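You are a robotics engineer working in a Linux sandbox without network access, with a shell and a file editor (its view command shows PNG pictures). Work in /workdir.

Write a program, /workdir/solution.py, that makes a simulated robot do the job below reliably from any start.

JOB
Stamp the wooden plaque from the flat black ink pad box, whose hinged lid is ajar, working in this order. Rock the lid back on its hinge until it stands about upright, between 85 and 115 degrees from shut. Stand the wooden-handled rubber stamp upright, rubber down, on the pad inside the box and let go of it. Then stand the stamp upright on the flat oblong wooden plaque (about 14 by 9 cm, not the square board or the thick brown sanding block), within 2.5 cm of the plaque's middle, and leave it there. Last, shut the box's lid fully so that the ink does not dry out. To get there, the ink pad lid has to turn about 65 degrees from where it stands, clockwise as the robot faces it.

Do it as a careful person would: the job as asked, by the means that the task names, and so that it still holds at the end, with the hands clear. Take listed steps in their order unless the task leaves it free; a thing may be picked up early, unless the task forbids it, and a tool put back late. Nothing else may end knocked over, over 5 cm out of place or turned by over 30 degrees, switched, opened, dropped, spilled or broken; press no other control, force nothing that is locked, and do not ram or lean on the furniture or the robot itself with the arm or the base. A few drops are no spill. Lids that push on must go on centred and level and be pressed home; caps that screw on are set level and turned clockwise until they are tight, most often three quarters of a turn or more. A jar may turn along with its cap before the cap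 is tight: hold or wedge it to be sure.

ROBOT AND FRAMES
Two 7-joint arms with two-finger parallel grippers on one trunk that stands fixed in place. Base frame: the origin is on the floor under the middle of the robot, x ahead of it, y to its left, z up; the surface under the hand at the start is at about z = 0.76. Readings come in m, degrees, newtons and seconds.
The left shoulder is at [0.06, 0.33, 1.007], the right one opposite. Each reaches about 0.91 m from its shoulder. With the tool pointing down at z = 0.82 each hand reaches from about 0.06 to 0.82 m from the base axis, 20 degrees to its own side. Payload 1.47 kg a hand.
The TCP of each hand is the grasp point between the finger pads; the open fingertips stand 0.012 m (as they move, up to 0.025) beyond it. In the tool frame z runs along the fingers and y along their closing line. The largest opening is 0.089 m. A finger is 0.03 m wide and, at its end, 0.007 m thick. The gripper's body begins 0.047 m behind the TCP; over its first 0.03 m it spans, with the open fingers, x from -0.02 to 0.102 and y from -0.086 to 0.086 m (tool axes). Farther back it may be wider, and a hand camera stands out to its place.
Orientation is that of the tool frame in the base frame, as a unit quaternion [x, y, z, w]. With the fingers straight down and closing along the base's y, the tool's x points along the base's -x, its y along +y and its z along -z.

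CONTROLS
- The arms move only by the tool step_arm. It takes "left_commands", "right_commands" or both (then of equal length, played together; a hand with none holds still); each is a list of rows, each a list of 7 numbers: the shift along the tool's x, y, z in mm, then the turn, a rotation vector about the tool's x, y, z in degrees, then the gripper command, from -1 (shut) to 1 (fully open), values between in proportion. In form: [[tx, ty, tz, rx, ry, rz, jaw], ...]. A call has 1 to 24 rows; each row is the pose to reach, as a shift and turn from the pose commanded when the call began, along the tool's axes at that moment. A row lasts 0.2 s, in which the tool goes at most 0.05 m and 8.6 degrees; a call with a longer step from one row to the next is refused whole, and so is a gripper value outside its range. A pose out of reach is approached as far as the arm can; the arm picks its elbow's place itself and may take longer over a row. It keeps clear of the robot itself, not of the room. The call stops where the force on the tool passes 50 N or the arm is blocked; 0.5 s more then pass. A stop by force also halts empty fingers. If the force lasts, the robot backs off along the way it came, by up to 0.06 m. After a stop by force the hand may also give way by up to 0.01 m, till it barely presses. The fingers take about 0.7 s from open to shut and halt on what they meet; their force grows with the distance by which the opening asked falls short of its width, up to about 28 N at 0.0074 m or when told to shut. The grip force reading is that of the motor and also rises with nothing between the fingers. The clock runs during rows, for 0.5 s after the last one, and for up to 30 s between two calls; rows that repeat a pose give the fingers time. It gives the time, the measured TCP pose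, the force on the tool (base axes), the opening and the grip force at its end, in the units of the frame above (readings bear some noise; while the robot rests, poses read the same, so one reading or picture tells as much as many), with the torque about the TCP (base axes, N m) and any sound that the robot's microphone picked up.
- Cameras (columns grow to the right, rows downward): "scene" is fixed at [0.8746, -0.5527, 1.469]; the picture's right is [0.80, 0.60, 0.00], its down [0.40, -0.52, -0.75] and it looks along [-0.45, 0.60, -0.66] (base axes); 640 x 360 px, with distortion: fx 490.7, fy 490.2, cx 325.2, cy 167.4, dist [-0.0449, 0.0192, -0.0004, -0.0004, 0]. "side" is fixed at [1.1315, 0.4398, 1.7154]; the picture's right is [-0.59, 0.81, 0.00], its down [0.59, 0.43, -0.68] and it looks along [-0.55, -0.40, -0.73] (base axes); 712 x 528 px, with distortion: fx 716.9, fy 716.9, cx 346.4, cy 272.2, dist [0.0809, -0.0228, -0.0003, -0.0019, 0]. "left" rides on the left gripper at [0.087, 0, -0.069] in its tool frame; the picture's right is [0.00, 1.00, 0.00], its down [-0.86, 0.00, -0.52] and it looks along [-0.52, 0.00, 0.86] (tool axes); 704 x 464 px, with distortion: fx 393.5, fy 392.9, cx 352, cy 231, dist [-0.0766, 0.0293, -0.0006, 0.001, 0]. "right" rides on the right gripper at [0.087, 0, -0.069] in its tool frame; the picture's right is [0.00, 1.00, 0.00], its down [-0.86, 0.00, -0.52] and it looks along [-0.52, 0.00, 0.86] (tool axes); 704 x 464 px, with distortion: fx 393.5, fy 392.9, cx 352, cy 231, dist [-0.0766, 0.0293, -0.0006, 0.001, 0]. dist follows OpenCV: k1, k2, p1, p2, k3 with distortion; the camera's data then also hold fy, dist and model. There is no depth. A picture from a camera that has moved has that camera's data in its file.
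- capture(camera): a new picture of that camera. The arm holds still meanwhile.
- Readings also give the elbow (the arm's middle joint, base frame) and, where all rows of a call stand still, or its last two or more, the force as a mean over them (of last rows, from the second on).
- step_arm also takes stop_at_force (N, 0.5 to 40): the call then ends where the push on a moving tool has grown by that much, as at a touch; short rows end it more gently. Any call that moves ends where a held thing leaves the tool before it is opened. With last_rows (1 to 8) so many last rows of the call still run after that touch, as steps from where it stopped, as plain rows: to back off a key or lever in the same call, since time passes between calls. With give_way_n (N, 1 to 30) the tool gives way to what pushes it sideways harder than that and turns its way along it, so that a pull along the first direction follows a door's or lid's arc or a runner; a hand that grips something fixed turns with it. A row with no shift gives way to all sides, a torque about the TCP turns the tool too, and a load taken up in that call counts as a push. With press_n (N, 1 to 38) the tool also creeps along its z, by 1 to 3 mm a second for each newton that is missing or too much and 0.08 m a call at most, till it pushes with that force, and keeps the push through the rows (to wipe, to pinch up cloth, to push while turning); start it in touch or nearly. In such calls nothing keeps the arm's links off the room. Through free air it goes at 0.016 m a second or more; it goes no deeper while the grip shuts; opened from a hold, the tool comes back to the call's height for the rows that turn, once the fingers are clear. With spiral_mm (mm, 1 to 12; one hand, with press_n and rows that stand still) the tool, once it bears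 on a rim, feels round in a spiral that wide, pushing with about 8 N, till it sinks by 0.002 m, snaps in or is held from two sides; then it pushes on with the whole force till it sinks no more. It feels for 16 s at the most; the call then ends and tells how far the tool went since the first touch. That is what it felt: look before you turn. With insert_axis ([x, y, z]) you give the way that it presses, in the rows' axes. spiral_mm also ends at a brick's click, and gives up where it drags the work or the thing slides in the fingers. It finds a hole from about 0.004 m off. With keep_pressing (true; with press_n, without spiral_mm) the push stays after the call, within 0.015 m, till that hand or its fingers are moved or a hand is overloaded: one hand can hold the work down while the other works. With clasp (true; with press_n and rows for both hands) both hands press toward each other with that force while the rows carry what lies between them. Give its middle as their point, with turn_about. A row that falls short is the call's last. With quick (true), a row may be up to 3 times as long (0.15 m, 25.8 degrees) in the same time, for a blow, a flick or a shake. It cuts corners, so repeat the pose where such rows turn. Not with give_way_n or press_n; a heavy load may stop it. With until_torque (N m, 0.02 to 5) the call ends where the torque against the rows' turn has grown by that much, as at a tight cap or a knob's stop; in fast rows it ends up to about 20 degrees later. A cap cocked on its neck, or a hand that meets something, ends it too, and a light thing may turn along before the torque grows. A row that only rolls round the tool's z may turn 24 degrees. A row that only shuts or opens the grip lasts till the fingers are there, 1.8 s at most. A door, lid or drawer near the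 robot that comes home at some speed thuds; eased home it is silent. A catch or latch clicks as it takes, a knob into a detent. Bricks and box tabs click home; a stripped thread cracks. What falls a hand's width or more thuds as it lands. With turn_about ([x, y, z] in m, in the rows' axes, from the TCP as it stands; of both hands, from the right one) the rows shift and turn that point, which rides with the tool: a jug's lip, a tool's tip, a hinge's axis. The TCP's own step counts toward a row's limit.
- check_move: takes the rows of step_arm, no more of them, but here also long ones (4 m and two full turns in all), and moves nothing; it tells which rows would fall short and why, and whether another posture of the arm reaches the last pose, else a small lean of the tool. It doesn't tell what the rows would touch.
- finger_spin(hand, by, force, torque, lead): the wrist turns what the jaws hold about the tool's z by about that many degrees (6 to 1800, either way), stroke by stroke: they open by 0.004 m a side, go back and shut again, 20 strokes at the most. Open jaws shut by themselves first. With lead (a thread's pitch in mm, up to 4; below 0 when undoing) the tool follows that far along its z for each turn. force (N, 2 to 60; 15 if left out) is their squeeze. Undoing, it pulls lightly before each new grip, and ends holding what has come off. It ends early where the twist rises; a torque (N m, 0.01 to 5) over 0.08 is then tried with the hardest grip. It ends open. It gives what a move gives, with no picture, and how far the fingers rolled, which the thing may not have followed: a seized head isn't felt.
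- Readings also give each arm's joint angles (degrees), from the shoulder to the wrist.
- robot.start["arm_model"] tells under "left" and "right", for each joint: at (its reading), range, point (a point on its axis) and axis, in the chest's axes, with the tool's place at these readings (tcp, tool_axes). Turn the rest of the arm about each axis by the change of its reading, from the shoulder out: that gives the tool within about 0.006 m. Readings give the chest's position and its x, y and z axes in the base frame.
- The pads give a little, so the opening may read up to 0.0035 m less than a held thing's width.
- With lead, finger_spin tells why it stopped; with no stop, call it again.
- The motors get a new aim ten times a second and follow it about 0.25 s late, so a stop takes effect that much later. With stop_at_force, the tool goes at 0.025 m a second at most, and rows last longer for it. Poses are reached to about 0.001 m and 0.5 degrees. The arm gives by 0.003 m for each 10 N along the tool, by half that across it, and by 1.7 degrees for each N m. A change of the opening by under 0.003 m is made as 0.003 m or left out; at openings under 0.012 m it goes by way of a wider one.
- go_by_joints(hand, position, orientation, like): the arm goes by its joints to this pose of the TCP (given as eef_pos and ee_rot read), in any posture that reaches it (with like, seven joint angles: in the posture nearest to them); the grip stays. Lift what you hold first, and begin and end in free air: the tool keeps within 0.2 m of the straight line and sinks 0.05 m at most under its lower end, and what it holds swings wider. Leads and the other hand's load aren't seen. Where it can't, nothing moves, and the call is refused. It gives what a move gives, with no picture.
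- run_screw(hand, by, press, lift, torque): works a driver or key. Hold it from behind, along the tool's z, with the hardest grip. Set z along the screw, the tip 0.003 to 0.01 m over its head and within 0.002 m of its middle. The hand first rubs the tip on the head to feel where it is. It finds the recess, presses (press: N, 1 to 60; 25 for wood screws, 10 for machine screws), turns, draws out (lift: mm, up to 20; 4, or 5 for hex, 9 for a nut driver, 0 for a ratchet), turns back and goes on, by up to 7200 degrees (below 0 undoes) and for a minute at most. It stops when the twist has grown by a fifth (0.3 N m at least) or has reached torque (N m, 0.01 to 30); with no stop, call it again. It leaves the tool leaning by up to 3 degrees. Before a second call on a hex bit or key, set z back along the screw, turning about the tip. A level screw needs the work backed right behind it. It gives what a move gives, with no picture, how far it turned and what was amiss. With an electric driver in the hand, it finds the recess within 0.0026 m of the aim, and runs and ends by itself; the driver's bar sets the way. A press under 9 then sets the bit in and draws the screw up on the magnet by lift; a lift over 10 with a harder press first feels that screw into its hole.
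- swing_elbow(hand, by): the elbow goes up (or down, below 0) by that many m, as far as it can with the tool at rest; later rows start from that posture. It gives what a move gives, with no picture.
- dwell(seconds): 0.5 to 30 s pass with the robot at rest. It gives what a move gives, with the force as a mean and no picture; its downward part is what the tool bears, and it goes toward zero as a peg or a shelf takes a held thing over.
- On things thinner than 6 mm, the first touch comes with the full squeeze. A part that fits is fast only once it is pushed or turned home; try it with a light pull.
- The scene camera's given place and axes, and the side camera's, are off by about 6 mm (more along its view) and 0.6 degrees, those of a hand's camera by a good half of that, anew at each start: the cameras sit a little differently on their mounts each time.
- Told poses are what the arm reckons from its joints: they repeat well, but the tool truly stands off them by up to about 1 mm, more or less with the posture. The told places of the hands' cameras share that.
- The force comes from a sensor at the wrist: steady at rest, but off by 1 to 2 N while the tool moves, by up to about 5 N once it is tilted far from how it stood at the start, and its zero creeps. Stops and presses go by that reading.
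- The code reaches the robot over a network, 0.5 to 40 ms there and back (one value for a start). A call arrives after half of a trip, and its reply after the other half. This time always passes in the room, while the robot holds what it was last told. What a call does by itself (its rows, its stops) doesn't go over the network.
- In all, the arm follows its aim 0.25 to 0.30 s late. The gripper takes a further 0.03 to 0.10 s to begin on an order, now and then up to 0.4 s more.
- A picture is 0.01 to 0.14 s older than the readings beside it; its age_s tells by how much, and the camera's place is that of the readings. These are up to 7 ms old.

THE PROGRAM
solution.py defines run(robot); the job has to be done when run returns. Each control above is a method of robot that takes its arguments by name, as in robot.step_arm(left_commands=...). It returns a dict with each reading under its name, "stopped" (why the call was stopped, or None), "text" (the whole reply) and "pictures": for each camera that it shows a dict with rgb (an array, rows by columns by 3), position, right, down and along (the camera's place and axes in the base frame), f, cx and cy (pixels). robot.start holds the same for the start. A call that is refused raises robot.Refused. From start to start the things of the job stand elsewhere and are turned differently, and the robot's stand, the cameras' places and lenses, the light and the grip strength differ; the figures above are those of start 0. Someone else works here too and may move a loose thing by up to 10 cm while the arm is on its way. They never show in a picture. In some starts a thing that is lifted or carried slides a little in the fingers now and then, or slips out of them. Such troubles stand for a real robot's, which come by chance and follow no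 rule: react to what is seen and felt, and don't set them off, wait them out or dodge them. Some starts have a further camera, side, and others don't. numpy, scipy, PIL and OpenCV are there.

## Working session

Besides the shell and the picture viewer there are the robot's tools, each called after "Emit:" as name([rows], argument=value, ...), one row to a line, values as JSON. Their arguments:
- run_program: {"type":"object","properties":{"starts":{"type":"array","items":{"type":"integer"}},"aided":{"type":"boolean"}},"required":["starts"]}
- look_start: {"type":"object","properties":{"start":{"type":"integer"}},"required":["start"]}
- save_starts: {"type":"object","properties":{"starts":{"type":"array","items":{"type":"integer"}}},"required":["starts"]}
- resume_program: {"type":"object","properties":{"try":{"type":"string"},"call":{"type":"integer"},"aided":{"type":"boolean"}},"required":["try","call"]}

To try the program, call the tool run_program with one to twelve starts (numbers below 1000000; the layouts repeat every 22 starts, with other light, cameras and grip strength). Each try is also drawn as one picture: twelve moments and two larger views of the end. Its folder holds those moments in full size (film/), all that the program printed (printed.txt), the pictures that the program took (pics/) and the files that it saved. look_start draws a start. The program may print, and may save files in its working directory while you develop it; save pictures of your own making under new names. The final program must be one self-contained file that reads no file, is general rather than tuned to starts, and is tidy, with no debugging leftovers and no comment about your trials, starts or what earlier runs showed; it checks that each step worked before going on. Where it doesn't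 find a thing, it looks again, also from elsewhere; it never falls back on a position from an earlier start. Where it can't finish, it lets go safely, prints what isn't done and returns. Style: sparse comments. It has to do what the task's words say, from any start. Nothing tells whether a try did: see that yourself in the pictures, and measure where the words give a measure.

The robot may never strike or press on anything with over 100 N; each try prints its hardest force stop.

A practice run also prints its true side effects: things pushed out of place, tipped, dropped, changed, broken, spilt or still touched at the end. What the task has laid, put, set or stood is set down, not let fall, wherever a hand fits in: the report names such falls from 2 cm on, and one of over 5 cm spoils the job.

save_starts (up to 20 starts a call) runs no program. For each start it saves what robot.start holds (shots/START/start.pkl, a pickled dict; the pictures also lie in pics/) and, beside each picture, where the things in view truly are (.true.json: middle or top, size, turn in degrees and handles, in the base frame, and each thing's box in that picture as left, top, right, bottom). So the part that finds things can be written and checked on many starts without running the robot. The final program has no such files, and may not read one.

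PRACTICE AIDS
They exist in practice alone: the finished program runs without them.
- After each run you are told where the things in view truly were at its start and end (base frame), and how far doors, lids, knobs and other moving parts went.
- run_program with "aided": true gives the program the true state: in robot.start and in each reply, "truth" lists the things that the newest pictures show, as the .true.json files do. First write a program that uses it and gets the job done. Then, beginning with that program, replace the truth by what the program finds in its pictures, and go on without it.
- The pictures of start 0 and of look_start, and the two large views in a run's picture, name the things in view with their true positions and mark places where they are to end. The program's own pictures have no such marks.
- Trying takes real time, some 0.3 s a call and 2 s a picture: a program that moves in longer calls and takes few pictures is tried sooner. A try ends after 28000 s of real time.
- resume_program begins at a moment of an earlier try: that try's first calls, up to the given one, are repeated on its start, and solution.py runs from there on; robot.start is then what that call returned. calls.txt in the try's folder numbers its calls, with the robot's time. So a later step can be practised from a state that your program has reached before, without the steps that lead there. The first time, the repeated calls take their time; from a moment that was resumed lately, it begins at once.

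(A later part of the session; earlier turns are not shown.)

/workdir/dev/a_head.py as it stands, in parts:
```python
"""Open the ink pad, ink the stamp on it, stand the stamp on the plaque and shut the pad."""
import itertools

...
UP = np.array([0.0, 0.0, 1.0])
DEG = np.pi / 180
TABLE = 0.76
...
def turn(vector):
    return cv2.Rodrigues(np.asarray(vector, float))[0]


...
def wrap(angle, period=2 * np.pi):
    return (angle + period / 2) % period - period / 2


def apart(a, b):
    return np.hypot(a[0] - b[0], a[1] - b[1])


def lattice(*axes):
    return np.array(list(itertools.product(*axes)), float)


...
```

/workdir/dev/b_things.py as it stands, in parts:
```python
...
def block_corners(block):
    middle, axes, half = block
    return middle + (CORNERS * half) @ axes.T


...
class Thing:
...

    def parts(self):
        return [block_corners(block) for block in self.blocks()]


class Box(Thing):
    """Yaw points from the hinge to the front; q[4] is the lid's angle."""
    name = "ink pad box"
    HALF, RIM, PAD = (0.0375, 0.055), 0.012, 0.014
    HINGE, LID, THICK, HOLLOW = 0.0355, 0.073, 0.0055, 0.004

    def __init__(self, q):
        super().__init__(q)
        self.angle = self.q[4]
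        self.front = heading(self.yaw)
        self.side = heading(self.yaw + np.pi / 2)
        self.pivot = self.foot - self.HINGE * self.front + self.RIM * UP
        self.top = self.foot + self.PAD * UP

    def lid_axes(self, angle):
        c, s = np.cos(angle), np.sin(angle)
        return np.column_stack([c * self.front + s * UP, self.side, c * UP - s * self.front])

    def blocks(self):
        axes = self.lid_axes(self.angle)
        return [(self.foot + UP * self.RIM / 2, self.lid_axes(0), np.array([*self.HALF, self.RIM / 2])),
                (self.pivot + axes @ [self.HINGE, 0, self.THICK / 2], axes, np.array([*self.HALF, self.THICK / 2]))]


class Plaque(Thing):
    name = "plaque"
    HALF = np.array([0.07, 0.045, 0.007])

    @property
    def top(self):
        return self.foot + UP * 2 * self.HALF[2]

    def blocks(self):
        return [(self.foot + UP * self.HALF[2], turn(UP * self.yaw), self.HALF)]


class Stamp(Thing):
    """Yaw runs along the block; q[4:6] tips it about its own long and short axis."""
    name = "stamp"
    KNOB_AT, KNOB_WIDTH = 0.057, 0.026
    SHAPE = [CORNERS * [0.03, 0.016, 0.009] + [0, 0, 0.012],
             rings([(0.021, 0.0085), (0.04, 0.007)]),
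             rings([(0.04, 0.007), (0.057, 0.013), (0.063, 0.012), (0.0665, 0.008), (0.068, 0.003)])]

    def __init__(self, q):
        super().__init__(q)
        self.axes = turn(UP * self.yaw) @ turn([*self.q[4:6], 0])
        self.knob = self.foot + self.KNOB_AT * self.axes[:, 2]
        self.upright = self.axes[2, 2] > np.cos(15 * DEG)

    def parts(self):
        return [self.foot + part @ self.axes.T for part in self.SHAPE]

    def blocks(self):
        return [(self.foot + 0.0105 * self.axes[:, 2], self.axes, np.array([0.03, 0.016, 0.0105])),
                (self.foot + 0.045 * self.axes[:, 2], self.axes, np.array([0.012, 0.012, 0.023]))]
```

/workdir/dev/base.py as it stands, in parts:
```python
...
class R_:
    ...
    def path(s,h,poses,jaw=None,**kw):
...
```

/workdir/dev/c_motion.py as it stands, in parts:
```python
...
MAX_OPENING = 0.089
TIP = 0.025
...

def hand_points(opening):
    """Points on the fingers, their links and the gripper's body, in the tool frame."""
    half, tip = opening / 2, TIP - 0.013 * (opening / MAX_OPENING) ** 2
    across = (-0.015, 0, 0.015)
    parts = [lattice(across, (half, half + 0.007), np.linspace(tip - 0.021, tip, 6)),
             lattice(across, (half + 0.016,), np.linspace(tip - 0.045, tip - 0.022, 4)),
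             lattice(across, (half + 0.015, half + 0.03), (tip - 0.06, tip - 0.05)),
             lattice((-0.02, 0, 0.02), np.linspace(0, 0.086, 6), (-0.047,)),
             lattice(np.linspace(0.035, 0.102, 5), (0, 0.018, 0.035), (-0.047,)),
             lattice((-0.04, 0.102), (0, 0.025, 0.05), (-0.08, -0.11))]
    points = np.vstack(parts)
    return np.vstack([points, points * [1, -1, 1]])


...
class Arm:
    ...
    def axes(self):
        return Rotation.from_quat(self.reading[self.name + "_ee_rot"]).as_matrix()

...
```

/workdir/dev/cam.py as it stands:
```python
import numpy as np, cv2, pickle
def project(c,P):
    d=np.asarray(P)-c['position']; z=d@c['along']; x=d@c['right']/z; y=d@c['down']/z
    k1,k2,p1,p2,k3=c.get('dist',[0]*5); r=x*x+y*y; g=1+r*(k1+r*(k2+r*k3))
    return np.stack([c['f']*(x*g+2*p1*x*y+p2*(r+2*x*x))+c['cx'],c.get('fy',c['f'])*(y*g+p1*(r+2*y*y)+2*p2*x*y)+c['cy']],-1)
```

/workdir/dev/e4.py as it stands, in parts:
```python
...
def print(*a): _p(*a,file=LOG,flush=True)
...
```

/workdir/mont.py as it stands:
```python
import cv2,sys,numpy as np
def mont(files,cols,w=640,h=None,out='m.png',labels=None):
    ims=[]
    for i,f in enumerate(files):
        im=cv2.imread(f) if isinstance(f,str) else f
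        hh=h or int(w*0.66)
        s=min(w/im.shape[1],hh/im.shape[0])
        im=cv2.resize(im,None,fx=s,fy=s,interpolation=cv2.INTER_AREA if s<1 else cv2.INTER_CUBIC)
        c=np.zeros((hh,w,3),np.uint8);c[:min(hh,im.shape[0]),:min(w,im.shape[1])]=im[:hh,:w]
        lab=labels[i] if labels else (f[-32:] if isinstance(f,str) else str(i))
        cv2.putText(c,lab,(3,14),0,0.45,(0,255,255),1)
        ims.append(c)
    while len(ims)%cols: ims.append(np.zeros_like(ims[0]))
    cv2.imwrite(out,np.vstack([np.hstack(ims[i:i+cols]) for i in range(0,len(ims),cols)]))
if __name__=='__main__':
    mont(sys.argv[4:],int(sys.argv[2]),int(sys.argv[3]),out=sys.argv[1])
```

View /workdir/m.png

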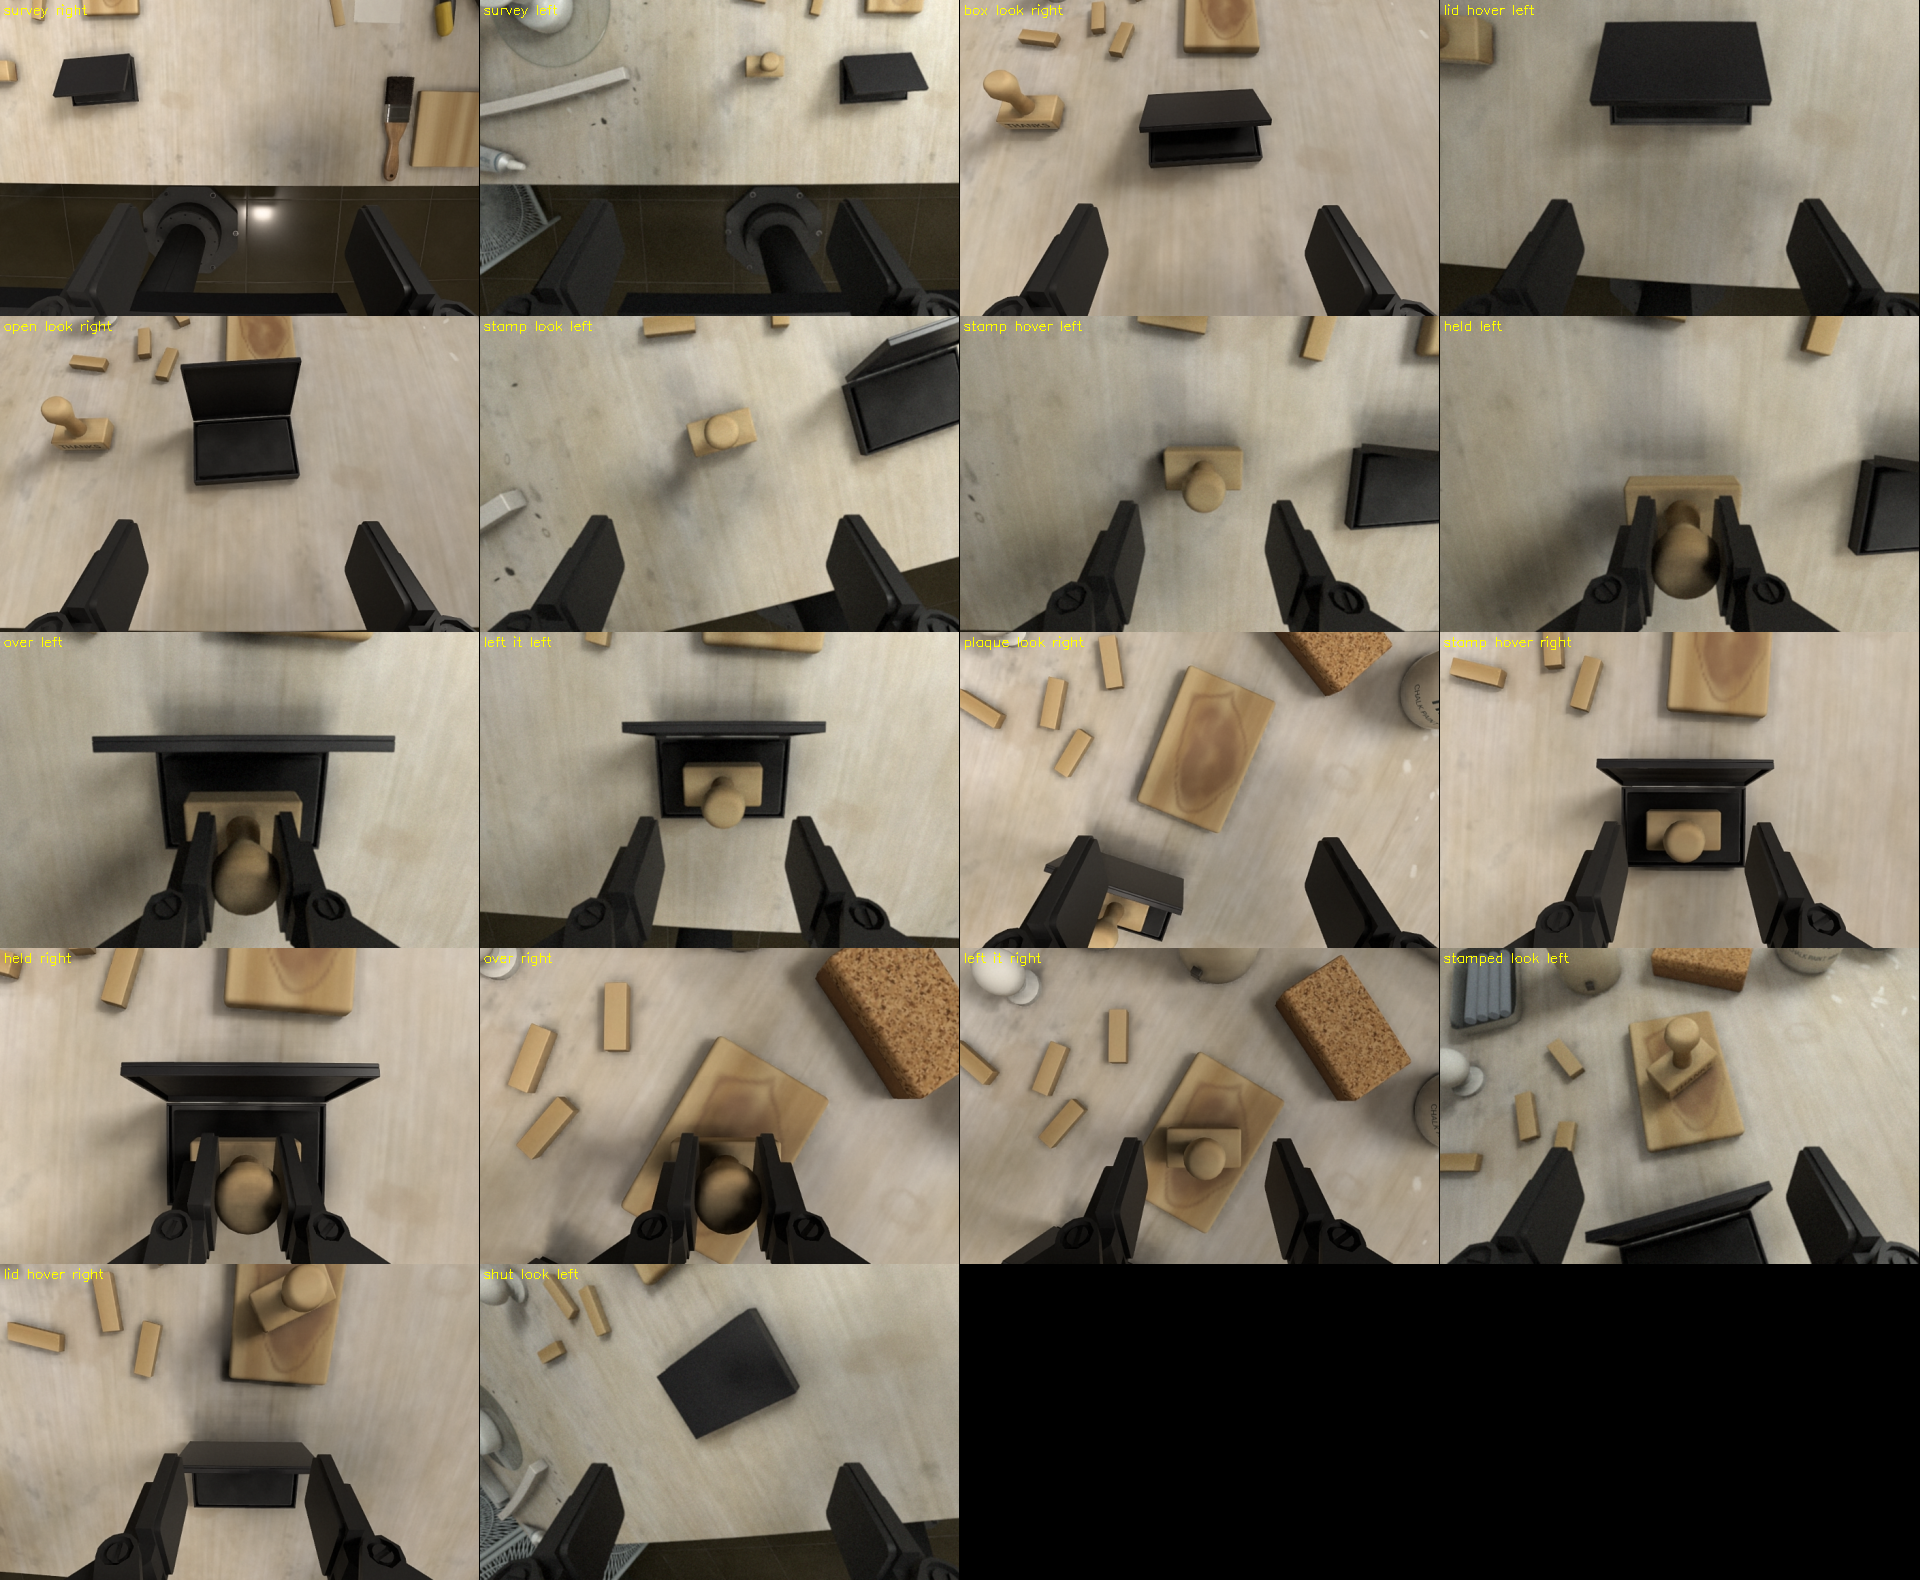

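```bash
cd /workdir; cat > fz.py <<'E'
import sys; sys.path.insert(0,'dev')
from cam import *; from mont import mont
import json,os
fs=[]
for i in range(40):
    s=pickle.load(open(f'shots/{i}/start.pkl','rb'))
    for c in('left','right'): p=s['pictures'][c]; fs.append([p['f'],p['cx'],p['cy'],p['dist'][0],*p['rgb'].shape[:2],s[c+'_opening']])
fs=np.array(fs); print(fs.min(0),fs.max(0))
S=pickle.load(open('runs/007_start5/shots.pkl','rb'))
ims=[]
for k in (4,9):
    s=S[k]; p=s['pic']; pos,R,op=s['pose'][0 if s['cam']=='left' else 1]
    print(s['tag'],(p['position']-pos)@R,p['along']@R,p['down']@R,op)
    im=cv2.resize((255*(p['rgb'][:,:,::-1]/255.)**0.5).astype(np.uint8),None,fx=3,fy=3,interpolation=cv2.INTER_CUBIC)
    tip=0.025-0.013*(op/0.089)**2
    for sg in(-1,1):
        V=[pos+R@[x,sg*y,z] for x in(-.015,.015) for y in(op/2,op/2+.007) for z in(tip,tip-.04)]
        for i in range(8):
            for j in range(i):
                if bin(i^j).count('1')==1:
                    q=(project(p,np.linspace(V[i],V[j],10))+.5)*3-.5; cv2.polylines(im,[np.int32(q*16)],False,(0,0,255),1,cv2.LINE_AA,4)
    ims.append(im[750:,100:2000])
cv2.imwrite('m.png',np.vstack(ims))
E
python3 fz.py
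```

```text
[ 3.935e+02  3.520e+02  2.310e+02 -7.660e-02  4.640e+02  7.040e+02
  8.870e-02] [ 3.935e+02  3.520e+02  2.310e+02 -7.660e-02  4.640e+02  7.040e+02
  8.900e-02]
box look [ 0.08615177 -0.00048379 -0.0692096 ] [-5.16002454e-01 -1.40227865e-04  8.56557405e-01] [-8.56545146e-01  2.16170731e-04 -5.16034016e-01] 0.0888
stamp hover [ 8.70804114e-02  4.67508181e-06 -6.83287050e-02] [-0.51778969  0.00115957  0.85556555] [-8.55568059e-01 -7.59254065e-04 -5.17789736e-01] 0.0559
```

View /workdir/m.png

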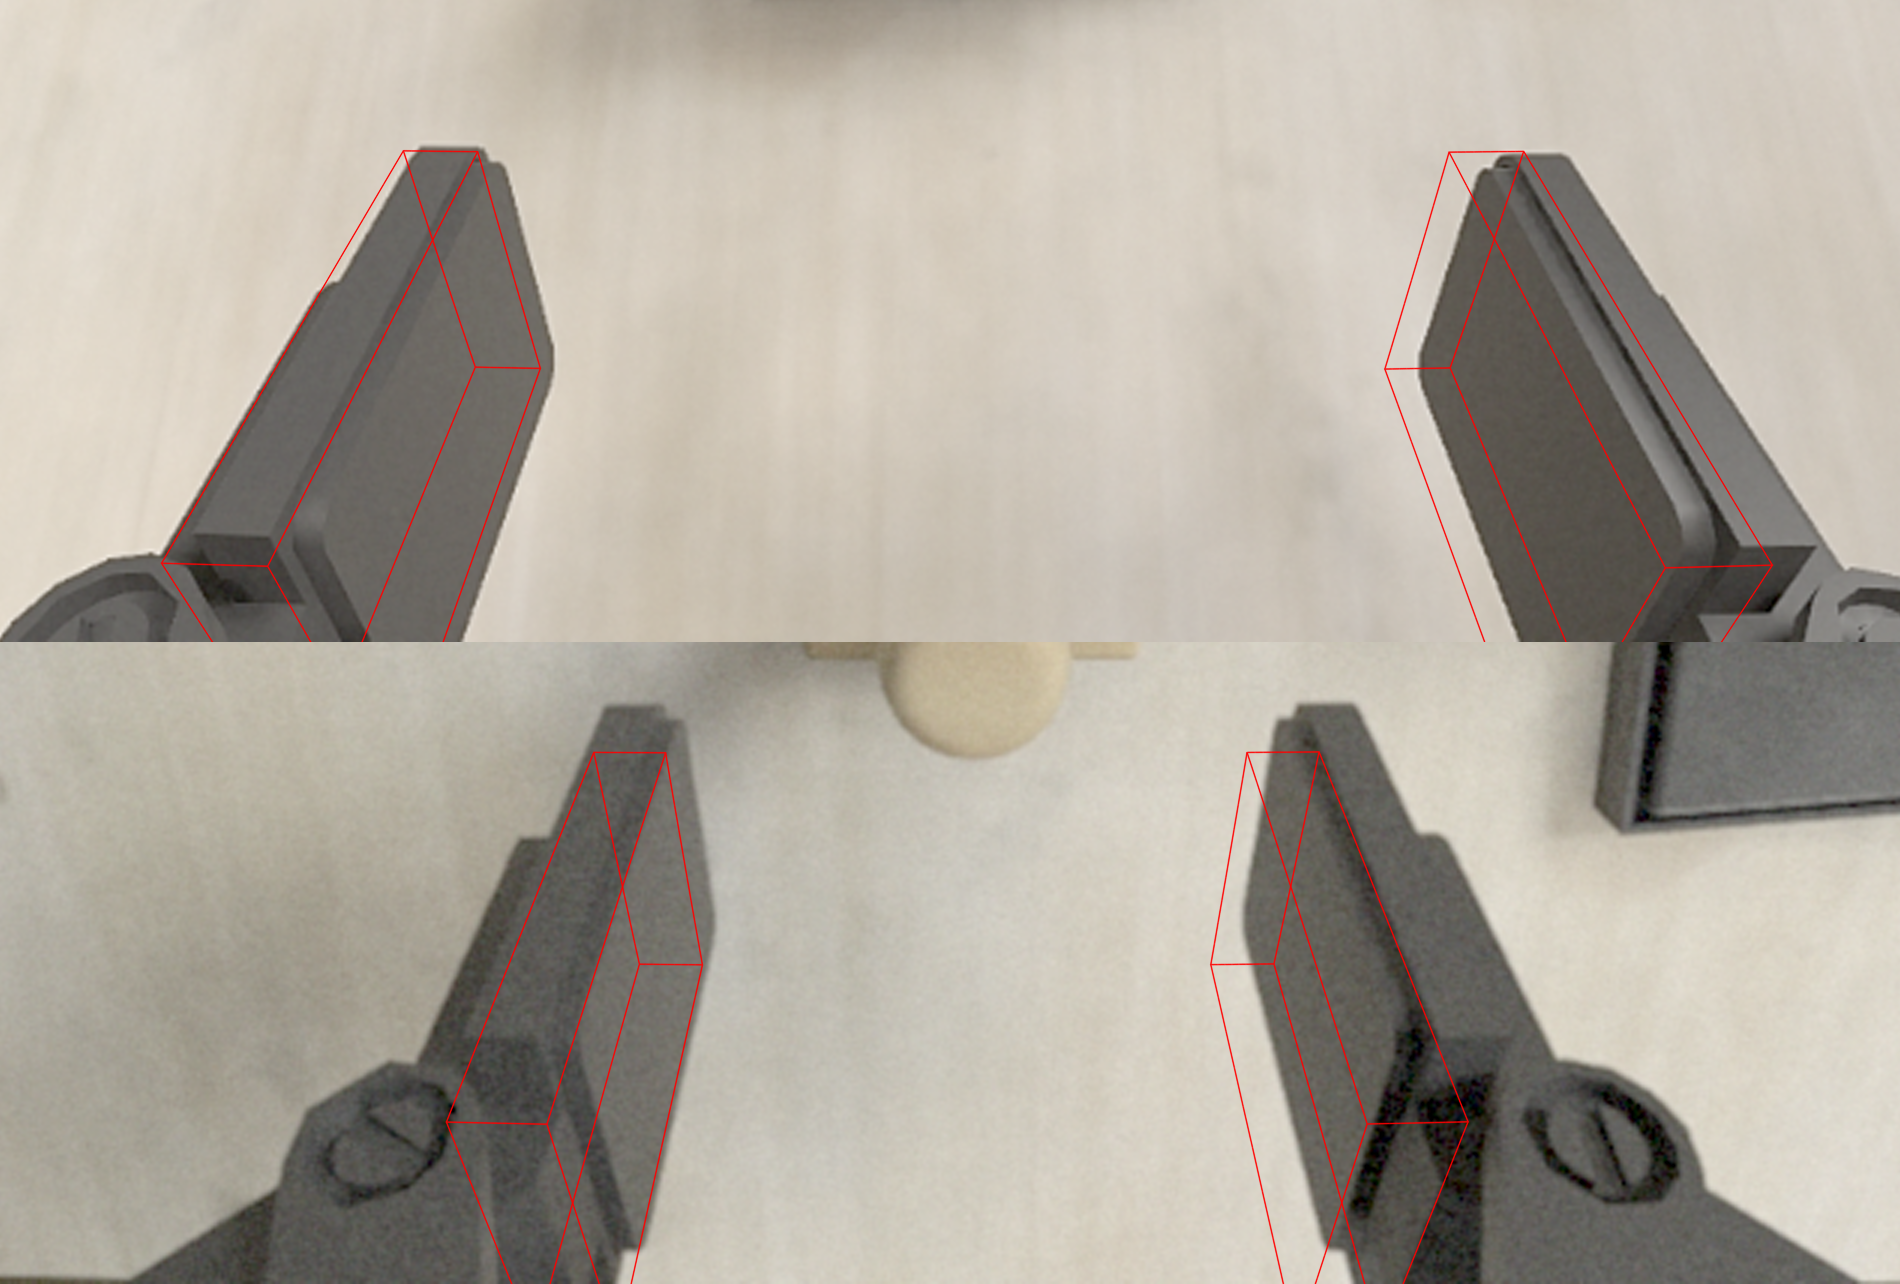

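```bash
cd /workdir; cat > dev/v_view.py <<'E'
# ---------------------------------------------------------------- seeing

CAMERA_PLACE = np.array([0.087, 0.0, -0.069])
CAMERA_AXES = np.array([[0, 1, 0], [-0.8556, 0, -0.5177], [-0.5177, 0, 0.8556]]).T
# Outline of one open finger in the tool frame: pairs of ends, listed with the finger to their right.
FINGER_EDGES = 0.001 * np.array([
    [(15, 47.5, 12), (15, 51.5, 12)], [(15, 52.3, 10), (15, 52.3, -3)], [(15, 53.2, -9), (15, 53.2, -24)],
    [(-11, 44.5, 11), (10, 44.5, 11)], [(-14, 44.5, -16), (-14, 44.5, 6)]])


def ramp(values, low, high):
    return np.clip((values - low) / (high - low), 0, 1)


def sample(image, pixels):
    flat = pixels.reshape(-1, pixels.shape[-2], 2).astype(np.float32)
    values = cv2.remap(image, flat, None, cv2.INTER_LINEAR, borderMode=cv2.BORDER_REPLICATE)
    return values.reshape(pixels.shape[:-1] + image.shape[2:])


class View:
    """A picture with its camera's geometry and maps of what is dark and what is wood."""

    def __init__(self, picture, mount=np.zeros(6), opening=None):
        self.picture, self.opening = picture, opening
        self.told_axes = np.column_stack([picture[key] for key in ("right", "down", "along")])
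        self.correct(mount)
        rgb = cv2.GaussianBlur(np.float32(picture["rgb"]), (0, 0), 0.8)
        self.size = np.array(rgb.shape[1::-1])
        pixels = self.project(lattice(np.arange(0.4, 0.95, 0.01), np.arange(-0.6, 0.6, 0.01), (TABLE,)))
        pixels = pixels[self.framed(pixels)]
        colours = sample(rgb, pixels) if len(pixels) > 200 else rgb[::8, ::8].reshape(-1, 3)
        colours = colours[colours[:, 2] >= np.percentile(colours[:, 2], 55)]
        self.colour = rgb / np.float32(np.median(colours, axis=0) + 1)
        red, blue = self.colour[..., 0], self.colour[..., 2]
        self.warmth = (red - blue) / (red + 0.15)
        self.maps = {"wood": ramp(self.warmth, 0.08, 0.20) * ramp(red, 0.22, 0.40)}
        self.maps["dark"] = (1 - ramp(red, 0.36, 0.60)) * (1 - self.maps["wood"])
        self.steps = {"wood": 4 * np.clip(self.warmth, 0, 0.26), "dark": -2 * np.minimum(red, 0.9)}
        self.fingers = np.zeros(red.shape, np.uint8)
        if opening is not None:
            self.cover_fingers()

    def correct(self, mount):
        self.place = self.picture["position"] + self.told_axes @ mount[:3]
        self.axes = self.told_axes @ turn(mount[3:])

    def from_tool(self, points):
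        return self.picture["position"] + (points - CAMERA_PLACE) @ CAMERA_AXES @ self.told_axes.T

    def project(self, points):
        local = (points - self.place) @ self.axes
        depth = np.maximum(local[..., 2], 0.01)
        x, y = np.clip(local[..., 0] / depth, -2, 2), np.clip(local[..., 1] / depth, -2, 2)
        k1, k2, p1, p2, k3 = self.picture.get("dist", np.zeros(5))
        r = x * x + y * y
        bounded = np.minimum(r, 1.3)
        gain = 1 + bounded * (k1 + bounded * (k2 + bounded * k3))
        f = self.picture["f"]
        u = f * (x * gain + 2 * p1 * x * y + p2 * (r + 2 * x * x))
        v = self.picture.get("fy", f) * (y * gain + 2 * p2 * x * y + p1 * (r + 2 * y * y))
        return np.stack([u + self.picture["cx"], v + self.picture["cy"]], axis=-1)

    def framed(self, pixels):
        return ((pixels > 3) & (pixels < self.size - 4)).all(axis=-1)

    def paint(self, mask, points):
        cv2.fillConvexPoly(mask, cv2.convexHull(np.int32(self.project(points).round())), 1)

    def cover_fingers(self):
        half, tip = self.opening / 2, fingertip(self.opening)
        for sign in (-1, 1):
            for outer, front, back in ((0.009, 0, 0.045), (0.017, 0.02, 0.045), (0.024, 0.038, 0.07),
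                                       (0.04, 0.05, 0.07)):
                corners = lattice((-0.016, 0.016), (sign * half, sign * (half + outer)), (tip - front, tip - back))
                self.paint(self.fingers, self.from_tool(corners))
        self.fingers = cv2.dilate(self.fingers, np.ones((9, 9), np.uint8))


def edge_offsets(image, pixels, normals, reach):
    """Distance along each outward normal to the nearest strong fall of the image, and its height."""
    steps = np.arange(-reach - 3, reach + 4)
    profile = sample(image, pixels[:, None] + steps[:, None] * normals[:, None])
    fall = (profile[:, :-4] + profile[:, 1:-3] - profile[:, 3:-1] - profile[:, 4:]) / 2
    if fall.ndim == 3:
        fall = np.linalg.norm(fall, axis=2)
    middle = fall[:, 1:-1]
    peaks = (middle >= fall[:, :-2]) & (middle >= fall[:, 2:])
    best = np.argmax(np.minimum(middle, 0.8) * peaks * np.exp(-0.7 * (steps[3:-3] / reach) ** 2), axis=1)
    rows = np.arange(len(pixels))
    before, at, after = (fall[rows, best + k] for k in range(3))
    fraction = np.clip(0.5 * (after - before) / np.maximum(2 * at - before - after, 1e-6), -0.5, 0.5)
    return best - reach + fraction, at * peaks[rows, best]


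def slopes(function, q):
    value = function(q)
    return value, np.stack([(function(q + 1e-5 * e) - value) / 1e-5 for e in np.eye(len(q))], axis=-1)


def finger_outline(view):
    along = np.linspace(0, 1, 10)[:, None, None]
    points, normals = [], []
    for sign in (-1, 1):
        edges = FINGER_EDGES * [1, sign, 1]
        ends = view.project(view.from_tool(edges))
        run = ends[:, 1] - ends[:, 0]
        normal = sign * run[:, ::-1] * [1, -1] / np.linalg.norm(run, axis=1, keepdims=True)
        points.append((edges[:, 0] * (1 - along) + edges[:, 1] * along).reshape(-1, 3))
        normals.append(np.tile(normal, (len(along), 1)))
    return view.from_tool(np.vstack(points)), np.vstack(normals)


def fit_mount(view):
    """How a hand camera sits on its mount, from its picture of the open fingers; and how sure that is."""
    def pixels_at(mount):
        view.correct(mount)
        return view.project(points)

    mount = np.zeros(6)
    view.correct(mount)
    points, normals = finger_outline(view)
    image = -2 * np.minimum(view.colour[..., 0], 0.8)
    shifts = lattice(range(-32, 33, 2), range(-32, 33, 2))
    shifted = view.project(points) + shifts[:, None]
    contrast = sample(image, shifted - 4 * normals) - sample(image, shifted + 4 * normals)
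    depth = np.median((points - view.place) @ view.axes[:, 2])
    mount[:2] = -shifts[contrast.mean(axis=1).argmax()] * depth / view.picture["f"]
    prior = np.diag(np.array([0.002] * 3 + [0.3 * DEG] * 3) ** -2.0)
    for reach in (10, 8, 5, 3, 3):
        pixels, change = slopes(pixels_at, mount)
        offsets, heights = edge_offsets(image, pixels, normals, reach)
        weights = ramp(heights, 0.15, 0.5) / (1 + (3 * offsets / reach) ** 2) * view.framed(pixels)
        J = np.einsum("ni,nik->nk", normals, change)
        mount = mount + np.linalg.solve(J.T * weights @ J + prior, J.T * weights @ offsets - prior @ mount)
    view.correct(mount)
    return mount, np.mean((np.abs(offsets) < 1) & (heights > 0.3))


E
python3 - <<'E'
s=open('/workdir/dev/c_motion.py').read()
s=s.replace('''def hand_points(opening):''','''def fingertip(opening):
    """How far the fingertips stand beyond the TCP; they swing back as the jaws open."""
    return TIP - 0.013 * (opening / MAX_OPENING) ** 3.5


def hand_points(opening):''').replace("TIP - 0.013 * (opening / MAX_OPENING) ** 2\n","fingertip(opening)\n")
open('/workdir/dev/c_motion.py','w').write(s)
E
cat > lib.py <<'E'
import pickle,glob,json,sys,time,os
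from mont import mont
def dbg(*a): pass
def note(*a): pass
for f in ('a_head','b_things','c_motion','d_plans','v_view','w_fit'):
    if os.path.exists(f'/workdir/dev/{f}.py'): exec(compile(open(f'/workdir/dev/{f}.py').read(),f,'exec'))
np.set_printoptions(precision=2,suppress=True,linewidth=160)
E
cat > ffit.py <<'E'
exec(open('lib.py').read())
V=[]
for i in range(40):
    s=pickle.load(open(f'shots/{i}/start.pkl','rb'))
    for c in('left','right'):
        v=View(s['pictures'][c]); v.maps=v.steps=v.warmth=None; v.colour=v.colour[...,:1].copy(); V.append(v)
for it in range(6):
    M=[];Q=[];O=[];Hs=[]
    for v in V:
        m,q=fit_mount(v); M.append(m);Q.append(q)
    M=np.array(M);Q=np.array(Q); ok=Q>np.percentile(Q,20)
    mean=M[ok].mean(0)
    for v,m,k in zip(V,M,ok):
        if not k: continue
        v.correct(m-mean); P,N=finger_outline(v); o,h=edge_offsets(-2*np.minimum(v.colour[...,0],.8),v.project(P),N,6); O.append(np.where(h>.3,o,np.nan))
    O=np.array(O); o=np.nanmedian(O,0).reshape(2,10,5); sd=np.nanmedian(np.abs(O-np.nanmedian(O,0)))
    print(it,'mean',mean*[1e3,1e3,1e3,57.3,57.3,57.3],'sd',M[ok].std(0)*[1e3,1e3,1e3,57.3,57.3,57.3],'Q',np.percentile(Q,[0,10,50,90]),'mad',sd, np.abs(o).max())
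    v=V[0]; v.correct(np.zeros(6)); P,N=finger_outline(v); N=N.reshape(2,10,5,2)
    for e,ax in enumerate((2,1,1,2,0)):
        fit=np.polyfit(np.linspace(0,1,10),o[:,:,e].mean(0),1)
        for k in (0,1):
            p=FINGER_EDGES[e,k]; g=(v.project(v.from_tool(p+1e-4*np.eye(3)[ax]))-v.project(v.from_tool(p)))@N[1,0,e]/1e-4
            FINGER_EDGES[e,k,ax]+=np.polyval(fit,k)/g
print(FINGER_EDGES.reshape(5,6)*1000); print(o[0].T); print(o[1].T)
E
python3 ffit.py
```

```text
0 mean [-0.46  0.05 -0.21  0.34  0.02  0.  ] sd [1.59 1.62 3.13 0.21 0.25 0.24] Q [0.31 0.69 0.83 0.97] mad 0.19384180754423141 2.7206292897462845
1 mean [-0.24  0.09  0.23  0.03 -0.02 -0.  ] sd [1.51 1.52 3.27 0.25 0.3  0.25] Q [0.24 0.72 0.94 0.99] mad 0.1704564094543457 1.6995879113674164
2 mean [-0.23 -0.02  0.05  0.   -0.02 -0.  ] sd [1.51 1.53 3.27 0.24 0.29 0.25] Q [0.25 0.73 0.94 0.99] mad 0.1572579424828291 1.116123165935278
3 mean [-0.27 -0.    0.12 -0.01 -0.03 -0.  ] sd [1.53 1.56 3.37 0.25 0.3  0.26] Q [0.25 0.73 0.94 0.99] mad 0.16104929731227458 1.4631560742855072
4 mean [-0.24  0.03  0.06 -0.   -0.03 -0.01] sd [1.54 1.54 3.34 0.24 0.3  0.25] Q [0.25 0.73 0.94 0.99] mad 0.15733018331229687 1.2756978422403336
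5 mean [-0.24  0.01  0.01 -0.   -0.03 -0.01] sd [1.54 1.54 3.34 0.24 0.29 0.25] Q [0.25 0.73 0.94 0.99] mad 0.15652576461434364 1.1584988832473755
[[ 15.    47.5   10.93  15.    51.5   10.88]
 [ 15.    52.09  10.    15.    52.19  -3.  ]
 [ 15.    53.16  -9.    15.    53.32 -24.  ]
 [-11.    44.5   10.71  10.    44.5   10.76]
 [-14.39  44.5  -16.   -14.14  44.5    6.  ]]
[[-0.01  0.02  0.04  0.05  0.08  0.06  0.08  0.1   0.08 -0.23]
 [-0.98 -0.93 -0.94 -0.96 -0.99 -1.04 -1.05 -1.08 -1.1  -1.12]
 [-1.01 -0.96 -0.92 -1.01 -1.02 -1.05 -1.05 -1.09 -1.04 -1.09]
 [ 0.9   0.92  0.89  0.93  0.94  0.96  0.96  0.96  1.01  1.04]
 [ 1.16  1.01  0.97  0.96  0.93  0.91  0.91  0.91  0.88  0.92]]
[[-0.07 -0.03 -0.07 -0.05 -0.03  0.    0.   -0.01  0.02  0.03]
 [ 0.76  1.05  1.04  1.01  1.05  1.09  1.09  1.11  1.1   1.03]
 [ 1.02  0.97  1.03  1.01  1.04  1.01  1.02  1.05  1.12  1.12]
 [-0.89 -0.91 -0.96 -0.96 -0.95 -0.95 -0.96 -0.99 -1.01 -1.04]
 [-0.8  -1.15 -1.14 -1.1  -1.04 -0.99 -0.93 -0.95 -0.83 -0.77]]
```

```bash
cd /workdir; python3 - <<'E'
s=open('/workdir/dev/v_view.py').read()
a=s.index("FINGER_EDGES = "); b=s.index("def ramp")
s=s[:a]+'''FINGER_EDGES = 0.001 * np.array([
    [(15, 47.5, 10.9), (15, 51.5, 10.9)], [(15, 52.1, 10), (15, 52.2, -3)], [(15, 53.2, -9), (15, 53.3, -24)],
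    [(-11, 44.5, 10.7), (10, 44.5, 10.75)], [(-14.4, 44.5, -16), (-14.15, 44.5, 6)]])


'''+s[b:]
open('/workdir/dev/v_view.py','w').write(s)
s=open('/workdir/dev/b_things.py').read()
s=s.replace('''    name = "ink pad box"
''','''    name, shade, grain = "ink pad box", "dark", 0.006
''').replace('''    name = "plaque"
''','''    name, shade, grain = "plaque", "wood", 0.006
''').replace('''    name = "stamp"
''','''    name, shade, grain = "stamp", "wood", 0.003
''')
open('/workdir/dev/b_things.py','w').write(s)
E
cat > dev/w_fit.py <<'E'
def outline(thing, view, count):
    """Points on the thing's outline, as weights over its vertices, and their outward normals."""
    parts = thing.parts()
    pixels = view.project(np.vstack(parts))
    hulls, first = [], 0
    for part in parts:
        ring = first + cv2.convexHull(np.float32(pixels[first:first + len(part)]), returnPoints=False).ravel()
        run = pixels[np.roll(ring, -1)] - pixels[ring]
        length = np.linalg.norm(run, axis=1) + 1e-9
        hulls.append((ring, length, run[:, ::-1] * [1, -1] / length[:, None]))
        first += len(part)
    spacing = sum(length.sum() for _, length, _ in hulls) / count
    weights, normals = [], []
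    for ring, length, normal in hulls:
        place = np.interp(np.arange(spacing / 2, length.sum(), spacing), np.r_[0, np.cumsum(length)],
                          np.arange(len(ring) + 1))
        edge = np.minimum(place.astype(int), len(ring) - 1)
        mix = np.zeros((len(edge), len(pixels)))
        mix[np.arange(len(edge)), ring[edge]] = 1 - (place - edge)
        mix[np.arange(len(edge)), np.roll(ring, -1)[edge]] += place - edge
        beyond = mix @ pixels + normal[edge]
        keep = np.ones(len(edge), bool)
        for other, _, sides in hulls:
            if other is not ring:
                keep &= (beyond @ sides.T - (pixels[other] * sides).sum(axis=1)).max(axis=1) > 0
        weights.append(mix[keep])
        normals.append(normal[edge][keep])
    return np.vstack(weights), np.vstack(normals)


def in_sight(thing, view, pixels, inner):
    """Which outline points are neither out of the picture nor behind the fingers or another thing."""
    other = view.maps["dark" if thing.shade == "wood" else "wood"]
    return view.framed(pixels) & (sample(view.fingers, pixels) == 0) & (sample(other, inner) < 0.6)


def edge_evidence(thing, view, pixels, normals, reach):
    offsets, heights = edge_offsets(view.steps[thing.shade], pixels, normals, reach)
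    strengths = ramp(heights, 0.15, 0.4)
    if isinstance(thing, Stamp):
        # Against other wood there is only a change of tone to go by.
        on_wood = sample(view.maps["wood"], pixels + (reach + 2) * normals) > 0.7
        tone_offsets, tone_heights = edge_offsets(view.colour, pixels, normals, reach)
        use_tone = on_wood & (strengths < 0.5)
        offsets = np.where(use_tone, tone_offsets, offsets)
        strengths = np.where(use_tone, 0.9 * ramp(tone_heights, 0.03, 0.12), strengths)
    return offsets, strengths


def pixels_per_metre(view, point):
    return view.picture["f"] / max(0.05, (point - view.place) @ view.axes[:, 2])


def agreement(thing, view, least_seen=0.7):
    """From 0 to 1: how much of the thing's outline the picture bears out."""
    mix, normals = outline(thing, view, 200)
    pixels = view.project(mix @ np.vstack(thing.parts()))
    seen = in_sight(thing, view, pixels, pixels - 3 * normals)
    offsets, strengths = edge_evidence(thing, view, pixels, normals, 3)
    slack = max(1.0, 0.0007 * pixels_per_metre(view, thing.foot))
    filled = ramp(sample(view.maps[thing.shade], pixels - 3 * normals), 0.2, 0.6)
    support = filled * (0.2 + 0.8 * strengths * (1 - ramp(np.abs(offsets), slack, 2 * slack)))
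    return support[seen].sum() / max(seen.sum(), least_seen * len(seen))


def refine(thing, views, spread):
    """Pull the outline onto the pictures' edges; spread says how far each parameter may stray."""
    kind, start = type(thing), thing.q
    prior = np.diag((np.array(spread) + 1e-6) ** -2.0)
    for reach in (0.008, 0.008, 0.005, 0.004, 0.003, 0.002, 0.002, 0.002):
        matrix, vector = prior.copy(), prior @ (start - thing.q)
        for view in views:
            mix, normals = outline(thing, view, 200)
            pixels, change = slopes(lambda q: view.project(mix @ np.vstack(kind(q).parts())), thing.q)
            span = max(2, round(reach * pixels_per_metre(view, thing.foot)))
            offsets, weights = edge_evidence(thing, view, pixels, normals, span)
            edges = pixels + offsets[:, None] * normals
            weights = weights * in_sight(thing, view, edges, edges - 3 * normals) / (1 + (2.5 * offsets / span) ** 2)
            J = np.einsum("ni,nik->nk", normals, change)
            matrix += 0.3 * J.T * weights @ J
            vector += 0.3 * J.T * weights @ offsets
        thing = kind(thing.q + np.linalg.solve(matrix, vector))
    return thing


def sweep(shapes, view, low, high, count):
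    """Slide the shapes, given at x = y = 0, over a rectangle of the table; the best distinct places."""
    kind = type(shapes[0])
    shade = view.maps[kind.shade]
    steps = np.arange(-4.5, 5) * kind.grain
    cell, found = 10 * kind.grain, []
    for middle in lattice(*(np.arange(a, b + cell / 2, cell) for a, b in zip(low[:2], high[:2])), (0,)):
        places = middle + lattice(steps, steps, (0,))
        margin = max(2, 0.8 * kind.grain * pixels_per_metre(view, middle + UP * TABLE))
        for shape in shapes:
            cores = view.project(places[:, None] + shape.cores)
            likely = places[((sample(shade, cores) > 0.4) & view.framed(cores)).all(axis=1)]
            if not len(likely):
                continue
            mix, normals = outline(shape.moved(middle), view, 70)
            pixels = view.project(likely[:, None] + mix @ np.vstack(shape.parts()))
            inner, outer = pixels - margin * normals, pixels + margin * normals
            contrast = 1 - sample(shade, outer)
            if kind is Stamp:
                tone = np.linalg.norm(sample(view.colour, inner) - sample(view.colour, outer), axis=-1)
                contrast = np.maximum(contrast, 0.9 * ramp(tone, 0.04, 0.2))
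            seen = in_sight(shape, view, pixels, inner)
            score = (sample(shade, inner) * (0.2 + 0.8 * contrast) * seen).sum(axis=1)
            score /= np.maximum(seen.sum(axis=1), 0.7 * seen.shape[1])
            found.append((score.max(), shape.moved(likely[score.argmax()])))
    best = []
    for score, thing in sorted(found, key=lambda f: -f[0]):
        if score < 0.3 or len(best) == count:
            break
        near = [other for other in best if apart(thing.foot, other.foot) < 0.035]
        if len(near) < 3 and not any(thing.resembles(other) for other in near):
            best.append(thing)
    return best


E
python3 - <<'E'
s=open('/workdir/dev/b_things.py').read()
s=s.replace('''    def parts(self):
        return [block_corners(block) for block in self.blocks()]
''','''    def parts(self):
        return [block_corners(block) for block in self.blocks()]

    @functools.cached_property
    def cores(self):
        return np.array([middle for middle, _, _ in self.blocks()])

    def moved(self, shift):
        return type(self)([*(self.foot + shift), *self.q[3:]])

    def gap_to(self, other):
        """The farthest that a vertex lies from the other's nearest one."""
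        mine, theirs = np.vstack(self.parts()), np.vstack(other.parts())
        return np.linalg.norm(mine[:, None] - theirs, axis=2).min(axis=1).max()

    def resembles(self, other):
        return self.gap_to(other) < 3 * self.grain
''')
open('/workdir/dev/b_things.py','w').write(s)
s=open('/workdir/dev/a_head.py').read()
s=s.replace("import itertools","import functools\nimport itertools")
open('/workdir/dev/a_head.py','w').write(s)
E
cat >> lib.py <<'E'
def tbox(T): p=T['ink pad']; return Box([*p['centre'][:2],TABLE,(p['yaw']-90)*DEG,T['ink pad lid']['now']*DEG])
def tstamp(T): p=T['rubber stamp']; return Stamp([*p['centre'][:2],p['centre'][2]-0.034,p['yaw']*DEG,0,0])
def tplaque(T): p=T['wooden plaque']; return Plaque([*p['centre'][:2],TABLE,p['yaw']*DEG])
def load(d):
    S=pickle.load(open(d+'/shots.pkl','rb')); M={}
    for c in('left','right'):
        r=[fit_mount(View(s['pic'])) for s in S if s['cam']==c and s['opening']>0.088]
        M[c]=max(r,key=lambda x:x[1])[0] if r else np.zeros(6)
    return S,M
def view(s,M): return View(s['pic'],M.get(s['cam'],np.zeros(6)),s['opening'] if s['cam'] in M else None)
def err(a,b):
    d=a.q-b.q; d[3]=wrap(d[3],2*np.pi if isinstance(a,Box) else np.pi); d[:3]*=1000; d[3:]/=DEG; return d
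def draw(v,things,k=2,crop=None):
    im=cv2.resize(v.picture['rgb'][:,:,::-1],None,fx=k,fy=k,interpolation=cv2.INTER_CUBIC)
    for t,col in zip(things,[(0,0,255),(0,255,0),(255,0,0),(255,0,255),(0,255,255),(255,255,0)]):
        mix,n=outline(t,v,300)
        for p in v.project(mix@np.vstack(t.parts())): cv2.circle(im,tuple(np.int32(((p+.5)*k-.5)*16).tolist()),12,col,-1,cv2.LINE_AA,4)
    if crop:
        m=np.int32(v.project(things[0].cores.mean(0))*k); m=np.clip(m,crop,np.array(im.shape[1::-1])-crop); im=im[m[1]-crop:m[1]+crop,m[0]-crop:m[0]+crop]
    return im
E
cat > ev1.py <<'E'
exec(open('lib.py').read())
from collections import defaultdict
E=defaultdict(list)
for d in sorted(glob.glob('runs/00[67]_*')):
    S,M=load(d)
    for s in S:
        if s['cam'] not in M: continue
        v=view(s,M); T=s['truth']; tag=s['tag']
        jobs=[]
        if tag in('box look','open look','lid hover','shut look'): jobs.append((tbox(T),[.02,.02,0,.3,.3]))
        if tag in('stamp look','stamp hover','left it','stamped look'): jobs.append((tstamp(T),[.02,.02,0,.3,0,0]))
        if tag in('plaque look','stamped look'): jobs.append((tplaque(T),[.02,.02,0,.3]))
        if tag in('over','left it'):
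            onp=apart(tstamp(T).foot,tplaque(T).foot)<.05
            jobs.append((tplaque(T),[.02,.02,0,.3]) if onp else (tbox(T),[.02,.02,0,.3,.3]))
        for t,sp in jobs:
            f=refine(t,[v],sp); key=(t.name,tag,'onplq' if t.name=='stamp' and apart(t.foot,tplaque(T).foot)<.05 else '')
            E[key].append([*err(f,t),agreement(f,v)])
for k in sorted(E):
    e=np.array(E[k]); print(k,len(e),'mean',e.mean(0),'max',np.abs(e).max(0)[:-1],'min',e[:,-1].min().round(2))
E
time python3 ev1.py
```

```text
('ink pad box', 'box look', '') 9 mean [-0.33 -1.08 -0.   -0.22 -0.15  0.82] max [ 2.3  11.64  0.    0.87  0.53] min 0.71
('ink pad box', 'left it', '') 9 mean [-0.65  0.53 -0.    0.08 -0.19  0.84] max [3.05 2.63 0.   0.76 1.66] min 0.71
('ink pad box', 'lid hover', '') 17 mean [-1.21  0.23 -0.   -0.09  0.16  0.7 ] max [4.02 9.41 0.   0.43 2.15] min 0.49
('ink pad box', 'open look', '') 9 mean [-0.22 -1.   -0.   -0.01 -1.24  0.88] max [ 2.82 11.12  0.    0.37  2.65] min 0.66
('ink pad box', 'over', '') 11 mean [-1.51 -0.12 -0.    0.01  1.07  0.64] max [10.3   1.85  0.    0.47  8.69] min 0.0
('ink pad box', 'shut look', '') 8 mean [-0.34  0.2  -0.   -0.06 -5.62  0.72] max [2.35 9.09 0.   0.76 9.09] min 0.62
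('plaque', 'left it', '') 9 mean [-0.27 -0.07 -0.   -0.2   0.66] max [7.88 3.86 0.   1.15] min 0.57
('plaque', 'over', '') 9 mean [-0.41 -0.62 -0.    0.04  0.64] max [7.08 5.18 0.   0.29] min 0.48
('plaque', 'plaque look', '') 9 mean [-1.18  0.77 -0.   -0.03  0.76] max [2.7  2.5  0.   0.25] min 0.65
('plaque', 'stamped look', '') 9 mean [ 0.35  0.63 -0.    0.13  0.66] max [1.35 1.8  0.   0.33] min 0.52
('stamp', 'left it', '') 9 mean [-1.11  0.39  0.    0.06  0.    0.    0.72] max [2.96 2.07 0.   0.85 0.   0.  ] min 0.55
('stamp', 'left it', 'onplq') 9 mean [-1.65 -0.24 -0.    0.53 -0.    0.    0.6 ] max [3.1  3.49 0.   6.42 0.   0.  ] min 0.28
('stamp', 'stamp hover', '') 20 mean [-0.75  0.45  0.    0.41  0.   -0.    0.77] max [3.5  4.55 0.   4.95 0.   0.  ] min 0.34
('stamp', 'stamp look', '') 9 mean [-0.55  0.61 -0.    0.07  0.   -0.    0.96] max [2.11 3.42 0.   0.51 0.   0.  ] min 0.93
('stamp', 'stamped look', 'onplq') 9 mean [ 3.83 -0.15 -0.    1.1   0.   -0.    0.58] max [6.81 1.37 0.   7.49 0.   0.  ] min 0.49
real	0m5.117s
user	0m4.850s
sys	0m0.424s
```

```bash
cd /workdir; cat > ev2.py <<'E'
exec(open('lib.py').read())
ims=[];lab=[]
for d in sorted(glob.glob('runs/00[67]_*')):
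    S,M=load(d)
    for c in M:
        r=[fit_mount(View(s['pic'])) for s in S if s['cam']==c and s['opening']>0.088]
        g=np.array([m for m,q in r if q>.6])*[1e3,1e3,1e3,57.3,57.3,57.3]
        print(d[9:],c,np.array([q for m,q in r]),M[c]*[1e3,1e3,1e3,57.3,57.3,57.3],g.std(0) if len(g) else '')
    for s in S:
        if s['cam'] not in M: continue
        T=s['truth']; tag=s['tag']
        if tag=='box look' and len(ims)<4 or tag=='shut look' and d[-1] in '56': t,sp=tbox(T),[.02,.02,0,.3,.3]
        elif tag=='plaque look' and d[-1] in '56': t,sp=tplaque(T),[.02,.02,0,.3]
        elif tag=='stamped look' and d[-1] in '5683': t,sp=tstamp(T),[.02,.02,0,.3,0,0]
        else: continue
        v=view(s,M); f=refine(t,[v],sp); ims.append(draw(v,[f],*((4,230) if t.name=='stamp' else (2,230)))); lab.append(d[9:]+tag+'%.2f'%agreement(f,v)+str(err(f,t)[:2]))
mont(ims[:12],4,460,460,'m.png',lab)
E
time python3 ev2.py
```

```text
start4 left [0.2  0.91 0.85 0.78 0.98] [-1.58 -1.02  3.21  0.1  -0.14  0.19] [0.1  0.08 0.03 0.04 0.06 0.  ]
start4 right [0.2  0.68 0.79 0.98 1.  ] [-2.    0.64 -2.49 -0.1  -0.18  0.18] [0.06 0.03 0.02 0.05 0.03 0.03]
start11 left [0.17 0.55 1.   1.   0.29 0.34] [ 0.51  0.93 -6.23  0.14  0.18  0.07] [0.09 0.02 0.02 0.   0.05 0.  ]Traceback (most recent call last):
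  File "/workdir/ev2.py", line 7, in <module>
    g=np.array([m for m,q in r if q>.6])*[1e3,1e3,1e3,57.3,57.3,57.3]
      ~~~~~~~~~~~~~~~~~~~~~~~~~~~~~~~~~~^~~~~~~~~~~~~~~~~~~~~~~~~~~~~
ValueError: operands could not be broadcast together with shapes (0,) (6,) 

real	0m1.122s
user	0m1.149s
sys	0m0.195s
```

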